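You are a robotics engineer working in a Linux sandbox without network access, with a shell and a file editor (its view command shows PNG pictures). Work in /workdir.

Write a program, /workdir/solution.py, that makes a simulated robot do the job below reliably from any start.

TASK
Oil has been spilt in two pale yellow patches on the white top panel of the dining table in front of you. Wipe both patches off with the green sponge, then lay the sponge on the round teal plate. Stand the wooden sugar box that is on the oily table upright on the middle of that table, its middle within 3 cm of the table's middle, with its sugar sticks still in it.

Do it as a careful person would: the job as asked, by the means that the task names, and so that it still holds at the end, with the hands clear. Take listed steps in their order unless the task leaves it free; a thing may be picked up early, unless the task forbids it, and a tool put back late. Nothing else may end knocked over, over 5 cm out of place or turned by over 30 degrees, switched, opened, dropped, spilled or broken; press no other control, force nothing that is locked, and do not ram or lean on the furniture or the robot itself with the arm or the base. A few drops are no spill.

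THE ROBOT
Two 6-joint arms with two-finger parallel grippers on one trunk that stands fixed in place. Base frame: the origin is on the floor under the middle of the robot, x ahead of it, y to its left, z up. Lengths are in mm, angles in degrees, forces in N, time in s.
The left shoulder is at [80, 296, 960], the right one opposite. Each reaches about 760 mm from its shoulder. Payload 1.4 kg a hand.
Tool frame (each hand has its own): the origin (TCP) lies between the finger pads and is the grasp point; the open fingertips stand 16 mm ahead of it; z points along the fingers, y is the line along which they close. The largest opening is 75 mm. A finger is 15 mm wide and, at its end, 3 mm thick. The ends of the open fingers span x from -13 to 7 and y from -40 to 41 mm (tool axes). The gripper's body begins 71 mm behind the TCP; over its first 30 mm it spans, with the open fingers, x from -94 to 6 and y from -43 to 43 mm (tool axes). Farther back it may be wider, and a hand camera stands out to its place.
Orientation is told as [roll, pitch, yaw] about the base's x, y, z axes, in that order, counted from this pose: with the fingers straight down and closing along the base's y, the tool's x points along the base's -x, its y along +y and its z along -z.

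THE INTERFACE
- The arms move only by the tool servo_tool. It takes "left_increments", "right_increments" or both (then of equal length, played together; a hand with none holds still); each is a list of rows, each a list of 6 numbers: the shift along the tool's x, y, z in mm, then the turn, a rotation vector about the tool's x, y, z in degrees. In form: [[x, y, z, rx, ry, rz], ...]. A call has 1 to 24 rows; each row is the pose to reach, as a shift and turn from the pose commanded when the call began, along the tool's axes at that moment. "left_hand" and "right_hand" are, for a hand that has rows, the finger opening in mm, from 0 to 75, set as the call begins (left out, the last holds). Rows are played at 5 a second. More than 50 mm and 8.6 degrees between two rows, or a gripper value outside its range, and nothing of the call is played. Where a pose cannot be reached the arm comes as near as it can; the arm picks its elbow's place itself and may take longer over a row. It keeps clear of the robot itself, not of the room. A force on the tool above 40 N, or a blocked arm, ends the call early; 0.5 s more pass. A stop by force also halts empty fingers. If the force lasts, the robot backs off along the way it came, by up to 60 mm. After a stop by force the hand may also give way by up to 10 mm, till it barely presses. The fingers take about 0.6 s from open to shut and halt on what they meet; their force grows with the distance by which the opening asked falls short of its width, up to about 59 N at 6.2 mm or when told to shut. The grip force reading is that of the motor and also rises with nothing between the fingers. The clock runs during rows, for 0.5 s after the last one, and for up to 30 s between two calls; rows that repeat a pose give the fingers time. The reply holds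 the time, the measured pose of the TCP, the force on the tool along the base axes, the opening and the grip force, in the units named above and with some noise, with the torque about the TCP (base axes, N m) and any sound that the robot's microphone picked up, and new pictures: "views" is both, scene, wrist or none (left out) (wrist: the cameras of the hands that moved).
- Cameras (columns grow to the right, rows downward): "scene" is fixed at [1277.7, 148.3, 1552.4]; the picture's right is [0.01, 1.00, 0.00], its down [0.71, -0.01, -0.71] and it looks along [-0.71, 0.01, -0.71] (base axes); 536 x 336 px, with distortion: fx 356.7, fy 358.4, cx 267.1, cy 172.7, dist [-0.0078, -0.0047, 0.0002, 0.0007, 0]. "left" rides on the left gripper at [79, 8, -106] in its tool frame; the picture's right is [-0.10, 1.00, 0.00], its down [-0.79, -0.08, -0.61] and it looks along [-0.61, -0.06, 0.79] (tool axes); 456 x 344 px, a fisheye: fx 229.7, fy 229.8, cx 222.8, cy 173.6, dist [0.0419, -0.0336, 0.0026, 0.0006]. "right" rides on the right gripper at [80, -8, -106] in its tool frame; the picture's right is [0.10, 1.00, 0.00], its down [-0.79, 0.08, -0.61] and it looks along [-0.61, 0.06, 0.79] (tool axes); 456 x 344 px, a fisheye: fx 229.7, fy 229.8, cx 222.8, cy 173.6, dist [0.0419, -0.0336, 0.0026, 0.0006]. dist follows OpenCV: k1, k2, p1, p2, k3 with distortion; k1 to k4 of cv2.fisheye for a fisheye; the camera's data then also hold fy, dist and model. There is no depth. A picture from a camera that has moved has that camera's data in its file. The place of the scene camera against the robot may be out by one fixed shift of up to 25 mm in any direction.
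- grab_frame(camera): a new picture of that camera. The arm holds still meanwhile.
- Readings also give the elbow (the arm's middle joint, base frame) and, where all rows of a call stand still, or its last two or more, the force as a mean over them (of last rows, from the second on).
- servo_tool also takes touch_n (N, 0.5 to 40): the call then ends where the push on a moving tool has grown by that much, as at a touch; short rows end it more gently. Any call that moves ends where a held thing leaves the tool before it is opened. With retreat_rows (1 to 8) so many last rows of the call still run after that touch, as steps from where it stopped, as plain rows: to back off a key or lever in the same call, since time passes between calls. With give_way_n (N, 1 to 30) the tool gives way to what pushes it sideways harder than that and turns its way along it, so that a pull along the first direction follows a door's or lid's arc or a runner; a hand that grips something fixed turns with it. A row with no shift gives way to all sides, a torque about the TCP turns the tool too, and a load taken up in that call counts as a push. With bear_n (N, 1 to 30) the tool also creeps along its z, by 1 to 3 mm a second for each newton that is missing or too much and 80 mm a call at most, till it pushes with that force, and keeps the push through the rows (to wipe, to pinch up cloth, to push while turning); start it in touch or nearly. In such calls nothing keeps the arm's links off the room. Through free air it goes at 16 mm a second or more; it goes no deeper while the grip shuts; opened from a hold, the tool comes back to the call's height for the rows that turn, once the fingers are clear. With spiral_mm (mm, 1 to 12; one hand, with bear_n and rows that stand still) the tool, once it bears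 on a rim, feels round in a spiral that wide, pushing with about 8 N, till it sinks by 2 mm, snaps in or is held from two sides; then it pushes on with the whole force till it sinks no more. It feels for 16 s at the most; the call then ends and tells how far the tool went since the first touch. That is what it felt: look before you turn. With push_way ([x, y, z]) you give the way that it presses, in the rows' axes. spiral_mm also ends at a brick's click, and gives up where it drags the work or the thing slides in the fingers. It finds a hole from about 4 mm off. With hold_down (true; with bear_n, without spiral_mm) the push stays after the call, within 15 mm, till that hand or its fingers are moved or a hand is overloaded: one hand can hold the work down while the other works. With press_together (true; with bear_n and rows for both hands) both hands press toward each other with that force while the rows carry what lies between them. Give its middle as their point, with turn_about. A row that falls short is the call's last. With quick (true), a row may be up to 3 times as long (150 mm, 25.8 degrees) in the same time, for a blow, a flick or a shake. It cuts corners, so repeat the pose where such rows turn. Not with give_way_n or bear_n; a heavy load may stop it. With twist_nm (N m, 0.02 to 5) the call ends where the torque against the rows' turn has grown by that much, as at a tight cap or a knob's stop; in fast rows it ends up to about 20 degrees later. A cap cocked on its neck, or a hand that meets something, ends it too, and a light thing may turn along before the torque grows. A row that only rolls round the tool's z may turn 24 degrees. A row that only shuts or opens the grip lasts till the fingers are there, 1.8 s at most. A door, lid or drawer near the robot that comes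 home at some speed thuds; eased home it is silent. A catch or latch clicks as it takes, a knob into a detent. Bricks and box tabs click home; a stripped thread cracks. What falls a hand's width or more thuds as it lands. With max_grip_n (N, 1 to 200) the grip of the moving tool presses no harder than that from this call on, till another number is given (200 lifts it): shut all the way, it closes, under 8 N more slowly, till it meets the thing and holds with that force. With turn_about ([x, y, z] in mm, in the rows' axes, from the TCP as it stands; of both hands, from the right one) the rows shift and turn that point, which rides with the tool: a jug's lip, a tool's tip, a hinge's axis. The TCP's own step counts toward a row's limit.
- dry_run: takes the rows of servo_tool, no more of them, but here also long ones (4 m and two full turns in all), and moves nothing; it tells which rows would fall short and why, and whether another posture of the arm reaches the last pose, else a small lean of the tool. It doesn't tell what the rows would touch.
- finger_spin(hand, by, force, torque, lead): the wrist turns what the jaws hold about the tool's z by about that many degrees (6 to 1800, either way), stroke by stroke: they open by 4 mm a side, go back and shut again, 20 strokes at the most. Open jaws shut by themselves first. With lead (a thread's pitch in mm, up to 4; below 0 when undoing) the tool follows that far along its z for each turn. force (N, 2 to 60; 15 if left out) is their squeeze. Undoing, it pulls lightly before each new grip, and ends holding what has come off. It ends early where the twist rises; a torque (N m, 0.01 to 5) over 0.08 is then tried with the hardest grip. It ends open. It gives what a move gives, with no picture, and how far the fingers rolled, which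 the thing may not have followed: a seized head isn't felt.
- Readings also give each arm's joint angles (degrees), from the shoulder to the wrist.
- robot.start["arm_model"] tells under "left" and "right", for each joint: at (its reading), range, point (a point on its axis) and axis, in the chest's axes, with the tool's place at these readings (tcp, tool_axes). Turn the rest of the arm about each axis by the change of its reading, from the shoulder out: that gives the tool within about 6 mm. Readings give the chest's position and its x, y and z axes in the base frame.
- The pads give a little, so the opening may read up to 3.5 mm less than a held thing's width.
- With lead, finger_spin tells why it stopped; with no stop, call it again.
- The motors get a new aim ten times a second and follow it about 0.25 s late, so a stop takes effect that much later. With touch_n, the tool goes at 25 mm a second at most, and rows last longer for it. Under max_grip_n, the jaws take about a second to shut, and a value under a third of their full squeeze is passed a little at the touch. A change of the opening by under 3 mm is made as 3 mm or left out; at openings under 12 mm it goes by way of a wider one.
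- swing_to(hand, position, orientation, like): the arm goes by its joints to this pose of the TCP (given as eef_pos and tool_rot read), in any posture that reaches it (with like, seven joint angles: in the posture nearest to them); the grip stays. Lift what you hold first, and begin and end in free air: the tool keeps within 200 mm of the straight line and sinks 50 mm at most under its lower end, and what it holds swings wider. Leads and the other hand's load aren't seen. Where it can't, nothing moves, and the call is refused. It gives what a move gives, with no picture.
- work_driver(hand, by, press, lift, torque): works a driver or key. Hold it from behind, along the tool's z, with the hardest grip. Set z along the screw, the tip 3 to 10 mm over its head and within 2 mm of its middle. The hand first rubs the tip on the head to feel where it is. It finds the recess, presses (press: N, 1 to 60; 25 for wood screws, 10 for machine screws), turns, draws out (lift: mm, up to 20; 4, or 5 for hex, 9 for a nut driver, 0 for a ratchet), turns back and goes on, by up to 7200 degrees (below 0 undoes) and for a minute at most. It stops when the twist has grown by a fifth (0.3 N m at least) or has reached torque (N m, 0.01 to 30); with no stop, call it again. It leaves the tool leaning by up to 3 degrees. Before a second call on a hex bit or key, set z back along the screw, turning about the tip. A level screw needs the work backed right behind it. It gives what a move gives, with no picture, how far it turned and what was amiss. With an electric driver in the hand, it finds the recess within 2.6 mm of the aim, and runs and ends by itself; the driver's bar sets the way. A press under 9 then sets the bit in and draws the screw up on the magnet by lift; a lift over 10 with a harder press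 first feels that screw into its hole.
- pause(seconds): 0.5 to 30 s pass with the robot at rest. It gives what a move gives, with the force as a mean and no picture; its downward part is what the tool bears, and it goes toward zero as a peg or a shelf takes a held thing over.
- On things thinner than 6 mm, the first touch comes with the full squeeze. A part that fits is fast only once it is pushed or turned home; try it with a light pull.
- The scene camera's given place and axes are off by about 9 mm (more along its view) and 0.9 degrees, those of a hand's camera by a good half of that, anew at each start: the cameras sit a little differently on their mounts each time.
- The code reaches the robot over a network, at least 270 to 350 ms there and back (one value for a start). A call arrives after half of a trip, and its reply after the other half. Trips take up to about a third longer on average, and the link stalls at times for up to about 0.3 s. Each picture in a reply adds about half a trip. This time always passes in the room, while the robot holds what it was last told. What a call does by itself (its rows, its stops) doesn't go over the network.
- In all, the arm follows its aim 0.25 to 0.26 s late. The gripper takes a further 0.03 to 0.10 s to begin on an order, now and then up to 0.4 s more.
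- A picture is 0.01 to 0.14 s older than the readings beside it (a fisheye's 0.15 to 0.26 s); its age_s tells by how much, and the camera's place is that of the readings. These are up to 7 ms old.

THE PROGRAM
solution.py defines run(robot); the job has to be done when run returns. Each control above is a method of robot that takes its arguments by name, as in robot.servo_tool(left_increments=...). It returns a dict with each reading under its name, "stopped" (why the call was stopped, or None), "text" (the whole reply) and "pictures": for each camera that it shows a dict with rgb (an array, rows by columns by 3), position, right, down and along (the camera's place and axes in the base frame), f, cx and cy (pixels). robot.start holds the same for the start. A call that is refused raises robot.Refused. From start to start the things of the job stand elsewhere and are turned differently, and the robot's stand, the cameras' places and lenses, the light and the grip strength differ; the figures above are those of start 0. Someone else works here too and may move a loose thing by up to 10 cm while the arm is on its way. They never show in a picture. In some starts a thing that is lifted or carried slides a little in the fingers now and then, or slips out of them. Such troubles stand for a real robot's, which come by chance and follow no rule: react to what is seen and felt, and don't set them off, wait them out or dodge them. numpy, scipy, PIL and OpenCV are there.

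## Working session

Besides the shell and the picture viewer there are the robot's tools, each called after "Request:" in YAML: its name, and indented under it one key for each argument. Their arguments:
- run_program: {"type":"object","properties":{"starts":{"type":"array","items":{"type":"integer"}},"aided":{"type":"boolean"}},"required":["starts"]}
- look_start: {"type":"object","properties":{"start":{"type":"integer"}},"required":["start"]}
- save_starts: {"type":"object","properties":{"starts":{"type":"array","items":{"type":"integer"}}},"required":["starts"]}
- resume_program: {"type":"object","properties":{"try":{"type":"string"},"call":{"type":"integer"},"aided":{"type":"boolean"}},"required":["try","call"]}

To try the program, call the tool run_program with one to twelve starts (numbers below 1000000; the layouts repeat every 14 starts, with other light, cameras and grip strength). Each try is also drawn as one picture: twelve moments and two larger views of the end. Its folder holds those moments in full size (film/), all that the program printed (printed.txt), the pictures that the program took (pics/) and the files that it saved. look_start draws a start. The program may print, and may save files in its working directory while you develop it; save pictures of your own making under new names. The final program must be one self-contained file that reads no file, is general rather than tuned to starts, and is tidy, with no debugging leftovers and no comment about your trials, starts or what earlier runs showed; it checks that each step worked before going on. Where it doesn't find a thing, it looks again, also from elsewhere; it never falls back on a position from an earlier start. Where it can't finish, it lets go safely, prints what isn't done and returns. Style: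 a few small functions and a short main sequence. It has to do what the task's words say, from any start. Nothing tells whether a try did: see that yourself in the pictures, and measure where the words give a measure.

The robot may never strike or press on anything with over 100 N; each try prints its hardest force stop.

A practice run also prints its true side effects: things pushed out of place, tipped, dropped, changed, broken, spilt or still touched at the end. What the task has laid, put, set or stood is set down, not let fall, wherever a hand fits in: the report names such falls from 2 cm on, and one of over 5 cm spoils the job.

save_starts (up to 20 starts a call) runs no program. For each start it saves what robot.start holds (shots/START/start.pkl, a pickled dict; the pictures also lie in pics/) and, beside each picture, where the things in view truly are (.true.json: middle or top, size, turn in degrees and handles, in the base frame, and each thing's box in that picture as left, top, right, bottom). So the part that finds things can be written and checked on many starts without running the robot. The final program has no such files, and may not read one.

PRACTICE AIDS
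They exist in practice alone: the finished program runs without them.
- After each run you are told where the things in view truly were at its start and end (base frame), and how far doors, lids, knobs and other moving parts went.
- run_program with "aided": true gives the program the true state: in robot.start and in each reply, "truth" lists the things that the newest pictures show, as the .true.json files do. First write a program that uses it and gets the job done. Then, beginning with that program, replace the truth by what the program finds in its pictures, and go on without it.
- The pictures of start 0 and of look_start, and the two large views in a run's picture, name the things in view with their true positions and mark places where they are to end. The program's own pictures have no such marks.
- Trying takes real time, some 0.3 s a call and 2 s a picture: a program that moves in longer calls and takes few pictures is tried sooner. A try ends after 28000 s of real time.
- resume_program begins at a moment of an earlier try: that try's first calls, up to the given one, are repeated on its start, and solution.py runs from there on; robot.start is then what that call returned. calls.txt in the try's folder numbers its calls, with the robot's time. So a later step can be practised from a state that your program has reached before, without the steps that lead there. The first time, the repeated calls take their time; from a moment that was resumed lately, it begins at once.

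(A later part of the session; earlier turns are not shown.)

View /workdir/dev/m1.png

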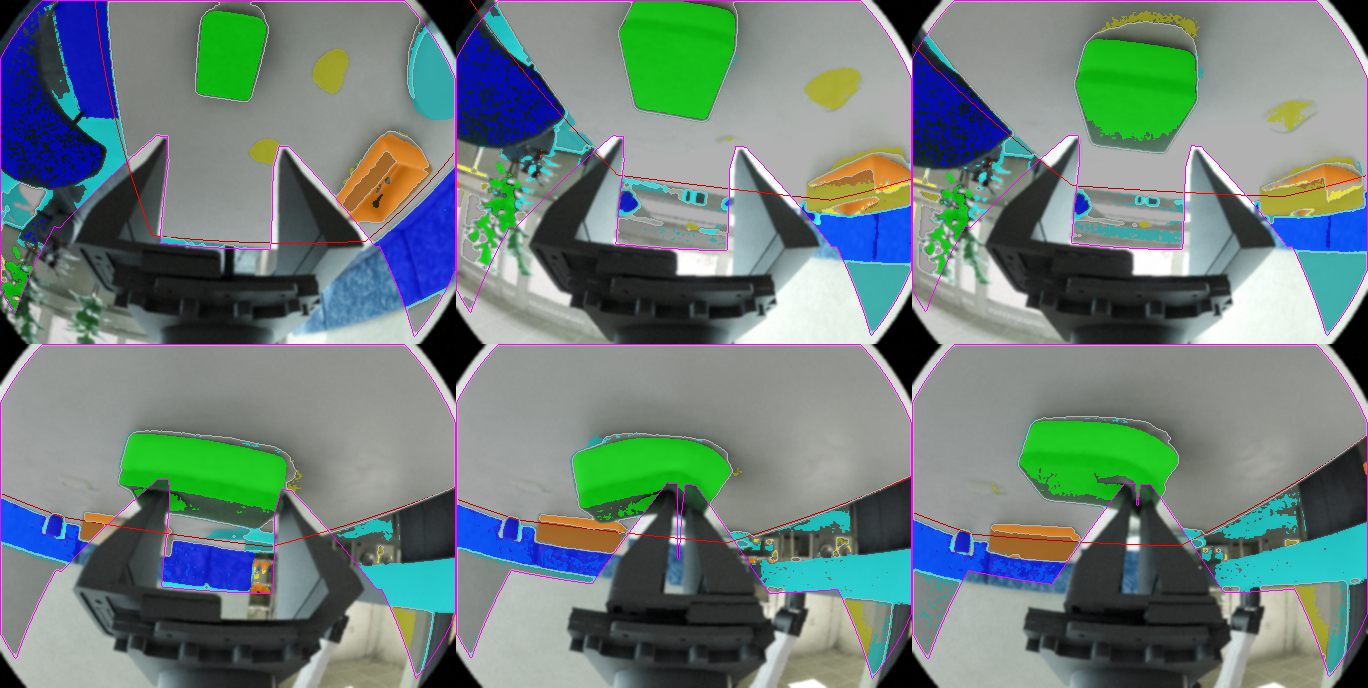

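```bash
cd /workdir; ls; ls dev runs; cat dev/see.py
```

```text
dev
pics
runs
shots
solution.py
start0
dev:
colours.py
exp1.py
fit0.py
fit1.pkl
fit1.py
fit15.pkl
geo.py
kin.py
m1.png
m15.png
m2.png
montage.py
rec.py
reg_all.pkl
reg_all.py
see.py
t_grip.py
t_scene.py
t_wrist0.py
top.py
vis.py
z.png

runs:
002_start1
002_start15
005_start1
import cv2
import numpy as np
from scipy.spatial import ConvexHull
from scipy.spatial.transform import Rotation

TOP = 750.0


def turn(vector):
    return Rotation.from_rotvec(vector, degrees=True).as_matrix()


def prism(length, width, low, high, radius=0.0):
    """Corners of an upright block with rounded edges, about its middle."""
    angles = np.radians(np.arange(0, 91, 15 if radius > 20 else 45))
    arc = np.c_[length / 2 + radius * (np.cos(angles) - 1), width / 2 + radius * (np.sin(angles) - 1)]
    ring = np.unique(np.vstack([arc * (sx, sy) for sx in (-1, 1) for sy in (-1, 1)]).round(2), axis=0)
    return np.vstack([np.c_[ring, np.full(len(ring), z)] for z in (low, high)])


SHAPES = {
    "table": prism(690, 680, -24, 0),
    "sponge": prism(90, 60, 1, 32, 7),
    "plate": np.vstack([prism(190, 190, 14, 16, 95), prism(170, 170, 0, 1, 85)]),
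    "box": prism(170, 110, 0, 55),
    "mug": prism(56, 56, 0, 55, 28),
}


def placed(name, pose):
    """Corners of a thing that stands at pose = (x, y, yaw)."""
    return SHAPES[name] @ turn([0, 0, pose[2]]).T + [pose[0], pose[1], TOP]


def outside(rays, corners):
    """By what angle rays from the origin miss a convex body; below 0 they hit it."""
    planes = ConvexHull(np.vstack([corners, np.zeros(3)])).equations
    return (rays @ planes[np.abs(planes[:, 3]) < 1e-6, :3].T).max(axis=-1)


def robust_fit(errors, spread, widest):
    """Parameters (expected within spread of zero) that null most errors, and the errors left."""
    spread = np.array(spread, float)
    x, unit = np.zeros(len(spread)), np.eye(len(spread))
    for scale in np.geomspace(widest, 1.5, 14).tolist() + [1.5] * 3:
        e = errors(x * spread)
        slope = np.array([errors((x + 0.01 * d) * spread) - e for d in unit]) / 0.01
        weighted = slope / (1 + (e / scale) ** 2) ** 2 / (2 * scale) ** 2
        x -= np.linalg.solve(weighted @ slope.T + unit, weighted @ e + x)
    return x * spread, errors(x * spread)


def blobs(mask, least):
    """Connected parts of a mask with at least so many pixels, the largest first."""
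    _, labels, stats, _ = cv2.connectedComponentsWithStats(mask.astype(np.uint8))
    areas = stats[1:, cv2.CC_STAT_AREA]
    return [labels == i + 1 for i in np.argsort(-areas) if areas[i] >= least]


def morph(mask, operation, size):
    kernel = cv2.getStructuringElement(cv2.MORPH_ELLIPSE, (size, size))
    return cv2.morphologyEx(mask.astype(np.uint8), operation, kernel) > 0


class View:
    """A picture with its camera's place, its pixels' rays and their colours against the white top."""

    def __init__(self, picture):
        self.rgb = cv2.GaussianBlur(picture["rgb"].astype(np.float32), (0, 0), 0.7)
        self.eye = np.array(picture["position"], float)
        self.axes = Rotation.from_matrix(np.transpose([picture[k] for k in ("right", "down", "along")])).as_matrix()
        self.focal = picture["f"]
        height, width = self.rgb.shape[:2]
        self.pixels = np.dstack(np.meshgrid(np.arange(width), np.arange(height))).astype(float)
        lens = np.array([[self.focal, 0, picture["cx"]], [0, picture["fy"], picture["cy"]], [0, 0, 1]])
        undistort = (cv2.fisheye if picture["model"] == "fisheye" else cv2).undistortPoints
        flat = undistort(self.pixels.reshape(-1, 1, 2), lens, np.array(picture["dist"], float))
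        rays = np.dstack([flat.reshape(height, width, 2), np.ones((height, width))])
        self.rays = rays / np.linalg.norm(rays, axis=2, keepdims=True)
        self.hidden = self.rays[..., 2] < 0.47
        self.hidden[[0, -1]] = self.hidden[:, [0, -1]] = True

    def covered_by(self, corners, margin=0):
        return outside(self.rays, (corners - self.eye) @ self.axes) * self.focal < margin

    def on_plane(self, mask, height):
        """Where the rays of these pixels meet a level plane so far above the top."""
        rays = self.rays[mask] @ self.axes.T
        return self.eye[:2] + rays[:, :2] * ((TOP + height - self.eye[2]) / np.minimum(rays[:, 2:], -0.01))

    def classify(self, table):
        """Divide out the top's shading and colour cast, then sort the pixels by colour."""
        colour = np.log(self.rgb + 10)
        u, v = (self.pixels / self.focal - 1).transpose(2, 0, 1)
        terms = np.dstack([u * 0 + 1, u, v, u * u, u * v, v * v])
        top = self.covered_by(placed("table", table)) & ~self.hidden
        self.masks = {}
        if top.sum() < 2000:
            return False
        seen, basis = colour[top][::5], terms[top][::5]
        usual = np.median(seen[seen[:, 1] > np.median(seen[:, 1]) - 0.1], axis=0)
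        rest = seen - usual
        for limit in (0.3, 0.2, 0.15, 0.12):
            bare = (np.abs(rest[:, 1]) < limit) & (np.ptp(rest, axis=1) < limit / 3)
            b = basis[bare]
            shading = np.linalg.solve(b.T @ b + np.eye(6) * 3, b.T @ (seen[bare] - usual))
            rest = seen - usual - basis @ shading
        red, green, blue = (colour - usual - np.clip(terms @ shading, -0.5, 0.3)).transpose(2, 0, 1)
        warm, cool = red - green, blue - green
        self.masks = {
            "table": np.minimum(red, blue) > -0.5,
            "sponge": (warm < -0.2) & (cool < -0.2) & (cool < warm / 2),
            "plate": (warm < -0.045) & (cool > warm / 3 - 0.02) & (cool < 0.02 - warm / 2) & (green > -0.9),
            "box": (warm > 0.045) & (cool < -0.04) & (warm > -cool / 3) & (green > -1.6),
            "mug": (cool > 0.12) & (blue - red > 0.25),
            "oil": (cool < -0.045) & (np.abs(warm) < -cool / 3) & (green > -0.4),
        }
        self.warm, self.cool, self.light = warm, cool, green
        return True

    def outline(self, mask):
        """Rays along the outer edge of a mask, except where something hides it."""
        contours = cv2.findContours(mask.astype(np.uint8), cv2.RETR_EXTERNAL, cv2.CHAIN_APPROX_NONE)[0]
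        u, v = np.vstack([c[:, 0] for c in contours] + [np.zeros((0, 2), int)]).T
        return self.rays[v, u][~morph(self.hidden, cv2.MORPH_DILATE, 5)[v, u]]

    def misfit(self, rays, corners, change=np.zeros(6), pivot=None):
        """Pixels between an outline and a body, with the camera shifted and turned about a pivot."""
        pivot = self.eye if pivot is None else pivot
        spin = turn(change[3:6])
        eye = pivot + spin @ (self.eye - pivot) + change[:3]
        return outside(rays, (corners - eye) @ spin @ self.axes) * self.focal + 0.5

    def adjust(self, change, pivot=None):
        pivot = self.eye if pivot is None else pivot
        spin = turn(change[3:6])
        self.eye, self.axes = pivot + spin @ (self.eye - pivot) + change[:3], spin @ self.axes

    def table_edge(self, table):
        white = morph(self.masks["table"] & ~self.hidden, cv2.MORPH_OPEN, 5)
        top = self.covered_by(placed("table", table))
        parts = [part for part in blobs(white, 300) if (part & top).sum() > 300]
        return self.outline(sum(parts, np.zeros_like(white)))

    def find(self, name, table):
        """Pose and outline of a thing on the table, or None."""
        mask = morph(self.masks[name] & ~self.hidden, cv2.MORPH_OPEN, 2 if name == "box" else 3)
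        best = None
        for part in blobs(morph(mask, cv2.MORPH_CLOSE, 5), 60):
            middle = np.median(self.on_plane(part, SHAPES[name][:, 2].max() / 2), axis=0)
            rays = self.outline(part)
            if len(rays) < 20 or (np.abs(turn([0, 0, -table[2]])[:2, :2] @ (middle - table[:2])) > (340, 335)).any():
                continue
            for yaw in (0, 45, 90, -45) if name in ("sponge", "box") else (0,):
                start = np.r_[middle, yaw]
                x, e = robust_fit(lambda x: self.misfit(rays, placed(name, start + x[:3])) - x[3], (60, 60, 30, 1), 15)
                shape = self.covered_by(placed(name, start + x[:3])) & ~self.hidden
                score = (shape & part).sum() / (shape | part).sum() * np.mean(1 / (1 + (e / 3) ** 2))
                if best is None or score > best[0]:
                    best = score, start + x[:3], rays, x[3]
        return best


def gripper_bodies(gap):
    """Convex parts of the gripper, a little oversize, in the tool frame."""
    fingers = [np.array([[x, side * (gap / 2 + y), z] for x, z, thick in
                         ((9, 18, 5), (-10, 18, 5), (9, -62, 30), (-75, -62, 30)) for y in (-2, thick)])
               for side in (-1, 1)]
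    return fingers + [np.array([[x, y, z] for x in (-100, 9) for y in (-70, 70) for z in (-60, -200)])]


TIPS = np.array([[6.0, -39.0, 15.0], [6.0, 39.0, 15.0]])

def mount_error(view, place, axes):
    """How far a hand camera sits from its stated place (tool frame), judged by the open fingertips."""
    red, green, blue = view.rgb.transpose(2, 0, 1)
    seen = []
    for tip in TIPS:
        way = (place + axes @ tip - view.eye) @ view.axes
        near = view.rays @ way > np.cos(0.09) * np.linalg.norm(way)
        dark = near & (green < 0.55 * np.percentile(green[near], 80))
        rows = np.nonzero(dark)[0]
        if len(rows) < 20:
            return None
        apex = dark & (view.pixels[..., 1] < rows.min() + 3)
        if not 4 <= apex.sum() <= 21 or (morph(apex, cv2.MORPH_DILATE, 5) & ~near).any():
            return None
        seen.append(axes.T @ view.axes @ view.rays[apex].mean(axis=0))
    across = [np.eye(3) - np.outer(ray, ray) / (ray @ ray) for ray in seen]
    eye = np.linalg.solve(sum(across), sum(a @ tip for a, tip in zip(across, TIPS)))
    return eye - axes.T @ (view.eye - place)


def find_table(view):
    """Pose of the table; the scene view is moved so that it fits."""
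    dim = view.rgb.min(axis=2)
    white = dim > 0.7 * np.percentile(dim, 90)
    cells = np.arange(-100, 1400, 10), np.arange(-800, 800, 10)
    votes = np.histogram2d(*view.on_plane(np.ones_like(white), 0).T, cells, weights=white.ravel() - 0.5)[0]
    score = cv2.blur(np.sign(votes), (68, 69), borderType=cv2.BORDER_CONSTANT)
    i, j = np.unravel_index(score.argmax(), score.shape)
    table = np.array([cells[0][i], cells[1][j], 0.0])
    if not view.classify(table):
        return None
    edge = view.table_edge(table)
    x, e = robust_fit(lambda x: view.misfit(edge, placed("table", table + x[6:]), x), [15] * 3 + [0.6] * 3 + [100, 100, 10], 20)
    view.adjust(x)
    return table + x[6:], (np.abs(e) < 2).sum(), len(e)
```

```bash
cd /workdir; cat dev/exp1.py; cat dev/rec.py; cat dev/fit0.py; cat dev/vis.py; cat dev/t_wrist0.py
```

```text
def tool_axes(roll, pitch, yaw):
    return Rotation.from_euler("xyz", [roll, pitch, yaw], degrees=True).as_matrix() @ np.diag([-1.0, 1.0, -1.0])


class Arm:
    def __init__(self, robot, side, table):
        self.robot, self.side, self.table = robot, side, table
        self.shift, self.twist, self.mount, self.known = np.zeros(3), np.eye(3), None, False
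        self.note(robot.start)

    def note(self, reply):
        self.reply = reply
        self.read_place = np.array(reply[self.side + "_eef_pos"])
        self.read_axes = tool_axes(*reply[self.side + "_tool_rot"])
        self.gap = reply[self.side + "_finger_gap"]

    @property
    def place(self):
        return self.read_place + self.shift

    @property
    def axes(self):
        return self.twist @ self.read_axes

    def rows(self, place, axes, step):
        row = np.r_[self.read_axes.T @ (place - self.place), Rotation.from_matrix(self.axes.T @ axes).as_rotvec(degrees=True)]
        n = int(np.clip(np.ceil(max(np.linalg.norm(row[:3]) / step, np.linalg.norm(row[3:]) / 5)), 1, 22))
        return [row * i / n for i in range(1, n + 1)]

    def play(self, rows, gap=None, **options):
        if gap is not None:
            options[self.side + "_hand"] = gap
        self.note(self.robot.servo_tool(**{self.side + "_increments": np.round(rows, 2).tolist()}, **options))
        extra = [l for l in self.reply["text"].split("\n") if not l.startswith(("left_", "right_", "clock", "chest", "right joints", "left joints"))]
        r = self.reply
        print(f"  {r['clock']} {self.side} at {self.place.round(1)} F {r[self.side+'_contact_force']} gap {self.gap} grip {r[self.side+'_grip_force']}", r["stopped"], extra, options)

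    def move(self, place, axes, within=None, step=25, **options):
        for i in range(4):
            self.play(self.rows(np.array(place, float), axes, step), **options)
            if within is None or np.linalg.norm(self.place - place) < within or self.reply["stopped"]:
                break

    def look(self, name=None):
        reply = self.robot.grab_frame(camera=self.side)
        view = View(reply["pictures"][self.side])
        if self.gap > 74:
            m = mount_error(view, self.read_place, self.read_axes)
            print("mount", m)
            if self.mount is None:
                self.mount = m
        view.eye += self.read_axes @ (np.zeros(3) if self.mount is None else self.mount)
        for body in gripper_bodies(self.gap):
            view.hidden |= view.covered_by(body @ self.read_axes.T + self.read_place)
        view.adjust(np.r_[self.shift, Rotation.from_matrix(self.twist).as_rotvec(degrees=True)], self.read_place)
        view.classify(self.table)
        edge, corners = view.table_edge(self.table), placed("table", self.table)
        spread = [4] * 3 + [1] * 3 if self.known else [15, 15, 6, 3, 3, 3]
        x, e = robust_fit(lambda x: view.misfit(edge, corners, x, self.place), spread, 8 if self.known else 30)
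        view.adjust(x, self.place)
        self.shift, self.twist, self.known = self.shift + x[:3], turn(x[3:]) @ self.twist, True
        view.classify(self.table)
        f = view.find(name, self.table) if name else None
        print("look", x.round(1), (abs(e) < 2).sum(), len(e), "shift", self.shift.round(1), Rotation.from_matrix(self.twist).as_rotvec(degrees=True).round(1), f and (round(f[0], 2), f[1].round(1), round(f[3], 1)))
        if f:
            x, e = robust_fit(lambda x: np.r_[view.misfit(edge, corners, x, self.place), view.misfit(f[2], placed(name, f[1] + x[6:9]), x, self.place) - x[9]], [4] * 3 + [1] * 3 + [20, 20, 10, 0.7], 5)
            view.adjust(x, self.place)
            self.shift, self.twist = self.shift + x[:3], turn(x[3:6]) @ self.twist
            print("  joint", x.round(1), (f[1] + x[6:9]).round(1))
            return f[1] + x[6:9]


def run(robot):
    np.set_printoptions(suppress=True, linewidth=150)
    scene = View(robot.start["pictures"]["scene"])
    table = find_table(scene)[0]
    scene.classify(table)
    sponge = scene.find("sponge", table)[1]
    top = scene.covered_by(placed("table", table), -3)
    patches = [scene.on_plane(b, 0).mean(0) for b in blobs(morph(scene.masks["oil"] & top, cv2.MORPH_OPEN, 3), 30)[:2]]
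    patches.sort(key=lambda p: -p[0])
    print(table, sponge, patches)
    R = Arm(robot, "right", table)
    R.move([sponge[0] - 60, sponge[1], 950], tool_axes(0, -5, 0))
    R.move([sponge[0] + 10, sponge[1], 920], tool_axes(0, -12, 0))
    R.look("sponge")
    ax = lambda yaw: tool_axes(0, -38, yaw)
    R.move([sponge[0] - 10, sponge[1], 850], ax(0))
    s = R.look("sponge"); s[2] = (s[2] + 90) % 180 - 90
    R.move([s[0], s[1], 808], ax(s[2]), within=3)
    s = R.look("sponge"); s[2] = (s[2] + 90) % 180 - 90
    R.move([s[0], s[1], 808], ax(s[2]), within=2)
    R.move([s[0], s[1], 775], ax(s[2]), within=2, step=8)
    R.look("sponge")
    R.play([np.zeros(6)] * 5, gap=0)
    R.look()
    R.move([s[0], s[1], 805], ax(s[2]), within=3, step=10)
    R.look()
    for k, p in enumerate(patches):
        yaw = np.degrees(np.arctan2(p[1] + 300, p[0] - 60))
        side = turn([0, 0, yaw])[:, 1]
        c = np.r_[p, 805]
        R.move(c - 45 * side, ax(yaw), within=3)
        R.look()
        down = lambda: (R.read_axes.T @ [0, 0, -1]).round(3).tolist()
        if k == 0:
            R.move(c - 45 * side - [0, 0, 50], ax(yaw), step=4, touch_n=5)
        else:
            for i in range(10):
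                R.play([np.r_[np.array(down()) * 5, 0, 0, 0]] * 2)
            R.play([np.r_[np.array(down()) * -12, 0, 0, 0]] * 2)
        R.play([np.zeros(6)] * 3)
        for j in range(3):
            R.play([np.zeros(6)] * 5, bear_n=5, push_way=down())
            d = R.read_axes.T @ side * (90 if j % 2 == 0 else -90)
            R.play([np.r_[d * i / 8, 0, 0, 0] for i in range(1, 9)], bear_n=5, push_way=down())
            R.play([np.zeros(6)] * 3)
            robot.grab_frame(camera="scene")
            R.look()
        R.play(R.rows(R.place + [0, 0, 35], R.axes, 10))
    R.move([400, -200, 810], ax(10))
    robot.grab_frame(camera="scene")
    R.move([400, -200, 765], ax(10), step=4, touch_n=5)
    R.play([np.zeros(6)] * 5, gap=75)
    R.move([380, -200, 880], ax(10), step=10)
    R.look("sponge")
    R.move([330, -200, 930], tool_axes(0, -15, 10))
    R.look("sponge")
    robot.grab_frame(camera="scene")


# ---------------------------------------------------------------- recorder (development only)
import pickle as _pickle, traceback as _tb
_run = run


class _Rec:
    def __init__(self, robot):
        self._r, self.start, self.Refused, self.log = robot, robot.start, robot.Refused, [("start", {}, robot.start)]

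    def __getattr__(self, name):
        def call(**kw):
            reply = getattr(self._r, name)(**kw)
            self.log.append((name, kw, reply))
            return reply
        return call


def run(robot):
    rec = _Rec(robot)
    try:
        _run(rec)
    except Exception:
        print(_tb.format_exc())
    finally:
        _pickle.dump(rec.log, open("log.pkl", "wb"))
from geo import *
from scipy.ndimage import map_coordinates, gaussian_filter
from scipy.spatial import ConvexHull
def box_pts(c,size,yaw,z0,z1):
    return np.vstack([rect(c,size,yaw,z,2)[::2] for z in(z0,z1)])
def sil(V,t,n=12):
    """silhouette points (3D) of a convex body + a point a little further along"""
    d=V-t; m=(d/np.linalg.norm(d,axis=1)[:,None]).mean(0); m/=np.linalg.norm(m)
    if (d@m).min()<1: m=np.array([0,0,-1.])
    a=np.cross(m,[0.3,0.5,0.1]); a/=np.linalg.norm(a); b=np.cross(m,a)
    q=np.c_[d@a,d@b]/(d@m)[:,None]; h=ConvexHull(q).vertices
    P=[];D=[]
    for i,j in zip(h,np.roll(h,-1)):
        L=np.linalg.norm(V[j]-V[i]); k=max(1,int(L/n))
        for s in (np.arange(k)+.5)/k: P.append(V[i]+s*(V[j]-V[i])); D.append((V[j]-V[i])/L)
    return np.array(P),np.array(D)
def bodies(T):
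    B={}
    t=T['first dining table']; B['table']=box_pts(t['top'],(690,680),t['yaw'],726,750)
    b=T['wooden sugar box']; B['box']=box_pts(b['centre'],b['size'],b['yaw'],750,805)
    s=T['sponge']; c=np.array(s['corners']); d=c[0]-c[1]; B['sponge']=box_pts(s['centre'],(90,60),np.degrees(np.arctan2(d[1],d[0])),750,782)
    a=np.linspace(0,6.283,60,endpoint=False); c=T['teal plate']['centre']; B['plate']=np.c_[c[0]+95*np.cos(a),c[1]+95*np.sin(a),a*0+766]
    return B
def maps(rgb):
    im=gaussian_filter(rgb.astype(float),(0.7,0.7,0)); r,g,b=im.transpose(2,0,1); s=r+g+b+30
    return {'table':np.clip(im.min(2)/150,0,1.3),'sponge':np.clip((g-np.maximum(r,b))/s/0.08,0,1),'box':np.clip((r-b)/s/0.09,0,1),'plate':np.clip((g-r)/s/0.04,0,1)}
def gmask(p):
    im=p['rgb']; H,W=im.shape[:2]; m=np.zeros((H,W),np.uint8)
    if p['model']!='fisheye': return m>0
    return m>0
def fit(p,B,R=None,t=None,sig=(20,0.1)):
    R0=camR(p); t0=p['position']; x=np.zeros(6); M=maps(p['rgb']); H,W=p['rgb'].shape[:2]
    if R is not None: x=np.r_[t-t0,Rot.from_matrix(R@R0.T).as_rotvec()]
    pose=lambda x:(Rot.from_rotvec(x[3:]).as_matrix()@R0,t0+x[:3])
    for rng,sc in((25,8),(25,5),(15,3),(8,1.5),(4,.8),(3,.7)):
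        R,t=pose(x); PP=[];NN=[];UU=[]
        for k,V in B.items():
            P,D=sil(V,t,10 if k=='table' else 5); u=project(p,P,R,t); d=project(p,P+D,R,t)-u; d/=np.linalg.norm(d,axis=1)[:,None]
            n=np.c_[d[:,1],-d[:,0]]; cen=project(p,P+0.01*(V.mean(0)-P),R,t)-u; n*=-np.sign((n*cen).sum(1))[:,None]
            ok=np.isfinite(n).all(1)&(u[:,0]>4)&(u[:,0]<W-5)&(u[:,1]>4)&(u[:,1]<H-5)
            P,n,u=P[ok],n[ok],u[ok]
            if len(P)==0: continue
            s=np.arange(-rng-2,rng+2.1,.5); q=u[:,None]+s[None,:,None]*n[:,None]
            v=map_coordinates(M[k],[q[...,1],q[...,0]],order=1,mode='nearest'); g=v[:,:-8]-v[:,8:]
            g1=gaussian_filter(v[:,3:-5]-v[:,5:-3],(0,1.5))*(g>0.3)*np.exp(-.5*(s[4:-4]/rng)**2)
            i=g1.argmax(1); ok=g1.max(1)>0.04
            PP.append(P[ok]);NN.append(n[ok]);UU.append((u+s[4:-4][i][:,None]*n)[ok])
        PP,NN,UU=map(np.vstack,(PP,NN,UU))
        def f(x):
            R,t=pose(x); return np.r_[np.nan_to_num(((project(p,PP,R,t)-UU)*NN).sum(1)),x[:3]/sig[0],x[3:]/sig[1]]
        r=least_squares(f,x,loss='cauchy',f_scale=sc,x_scale=[10]*3+[.05]*3); x=r.x
    return *pose(x),np.mean(abs(r.fun[:-6])<1.2),len(PP)
if __name__=='__main__':
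    import sys
    for run,s in(('002_start1',1),('002_start15',15)):
        L=pickle.load(open(f'../runs/{run}/log.pkl','rb')); T=truth(s); ims=[]; out=[]
        for i,(h,c,r) in enumerate(L):
            if h=='start': continue
            p=r['pictures'][h]; R,t,inl,n=fit(p,bodies(T))
            Rt=rpy(*r[h+'_tool_rot']); tcp=np.array(r[h+'_eef_pos']); dR=R@camR(p).T
            true=t+dR@(tcp-p['position'])
            print(i,h,tcp.round(),'dTCP',(true-tcp).round(1),'rot base',Rot.from_matrix(dR).as_rotvec(degrees=True).round(1),'tool',(Rt.T@Rot.from_matrix(dR).as_rotvec(degrees=True)).round(1),round(inl,2),n)
            if i in(1,2,3,4,5,6,10,11,12,14,15,16): ims.append(draw(p,project(p,wire(T),R,t)))
            out.append((h,r,R,t))
        tile(ims,f'm{s}.png'); pickle.dump(out,open(f'fit{s}.pkl','wb'))
from geo import *
import see
COL={'sponge':(0,255,0),'plate':(255,255,0),'box':(0,128,255),'mug':(255,0,0),'oil':(0,255,255)}
def show(v,table,things,S=1,masks=True):
    im=v.rgb[:,:,::-1].clip(0,255).astype(np.uint8).copy()
    if masks:
        for k,c in COL.items():
            m=v.masks[k]&~v.hidden; im[m]=(im[m]*.4+np.array(c)*.6).astype(np.uint8)
    for k,p in [('table',table)]+list(things.items()):
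        m=v.covered_by(see.placed(k,p)); im[m&~see.morph(m,cv2.MORPH_ERODE,3)]=(0,0,255)
    m=v.hidden; im[m&~see.morph(m,cv2.MORPH_ERODE,3)]=(255,0,255)
    return cv2.resize(im,None,fx=S,fy=S,interpolation=cv2.INTER_NEAREST)
if __name__=='__main__':
    import sys
    ims=[]
    for s in map(int,sys.argv[1:]):
        v=see.View(load(s)['pictures']['scene']); table=see.find_table(v)[0]; v.classify(table)
        th={k:v.find(k,table) for k in ('sponge','plate','box','mug')}
        ims.append(show(v,table,{k:f[1] for k,f in th.items() if f}))
    tile(ims,'m1.png')
from vis import *
L=pickle.load(open('../runs/005_start1/log.pkl','rb'))
print([ (i,n,k.get('camera')) for i,(n,k,r) in enumerate(L) if n=='grab_frame'])
print(L[3][2].keys(), L[3][2]['text'])
table=np.array([612.9,42.8,-0.18]); ims=[]; last=None
for i,(n,k,r) in enumerate(L):
    if 'right_eef_pos' in r: last=r
    if n=='grab_frame' and k['camera']=='right' and len(ims)<6:
        v=see.View(r['pictures']['right']); t=np.array(last['right_eef_pos']); R=rpy(*last['right_tool_rot'])
        print((R.T@(v.eye-t)).round(1))
        for b in see.gripper_bodies(last['right_finger_gap']): v.hidden|=v.covered_by(b@R.T+t)
        v.classify(table); im=show(v,table,{})
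        white = see.morph(v.masks["table"] & ~v.hidden, cv2.MORPH_OPEN, 5); im[white&~see.morph(white,cv2.MORPH_ERODE,3)]=(255,255,255)
        im[white]=(im[white]*.7).astype(np.uint8)
        ims.append(im)
tile(ims,'m1.png')
```

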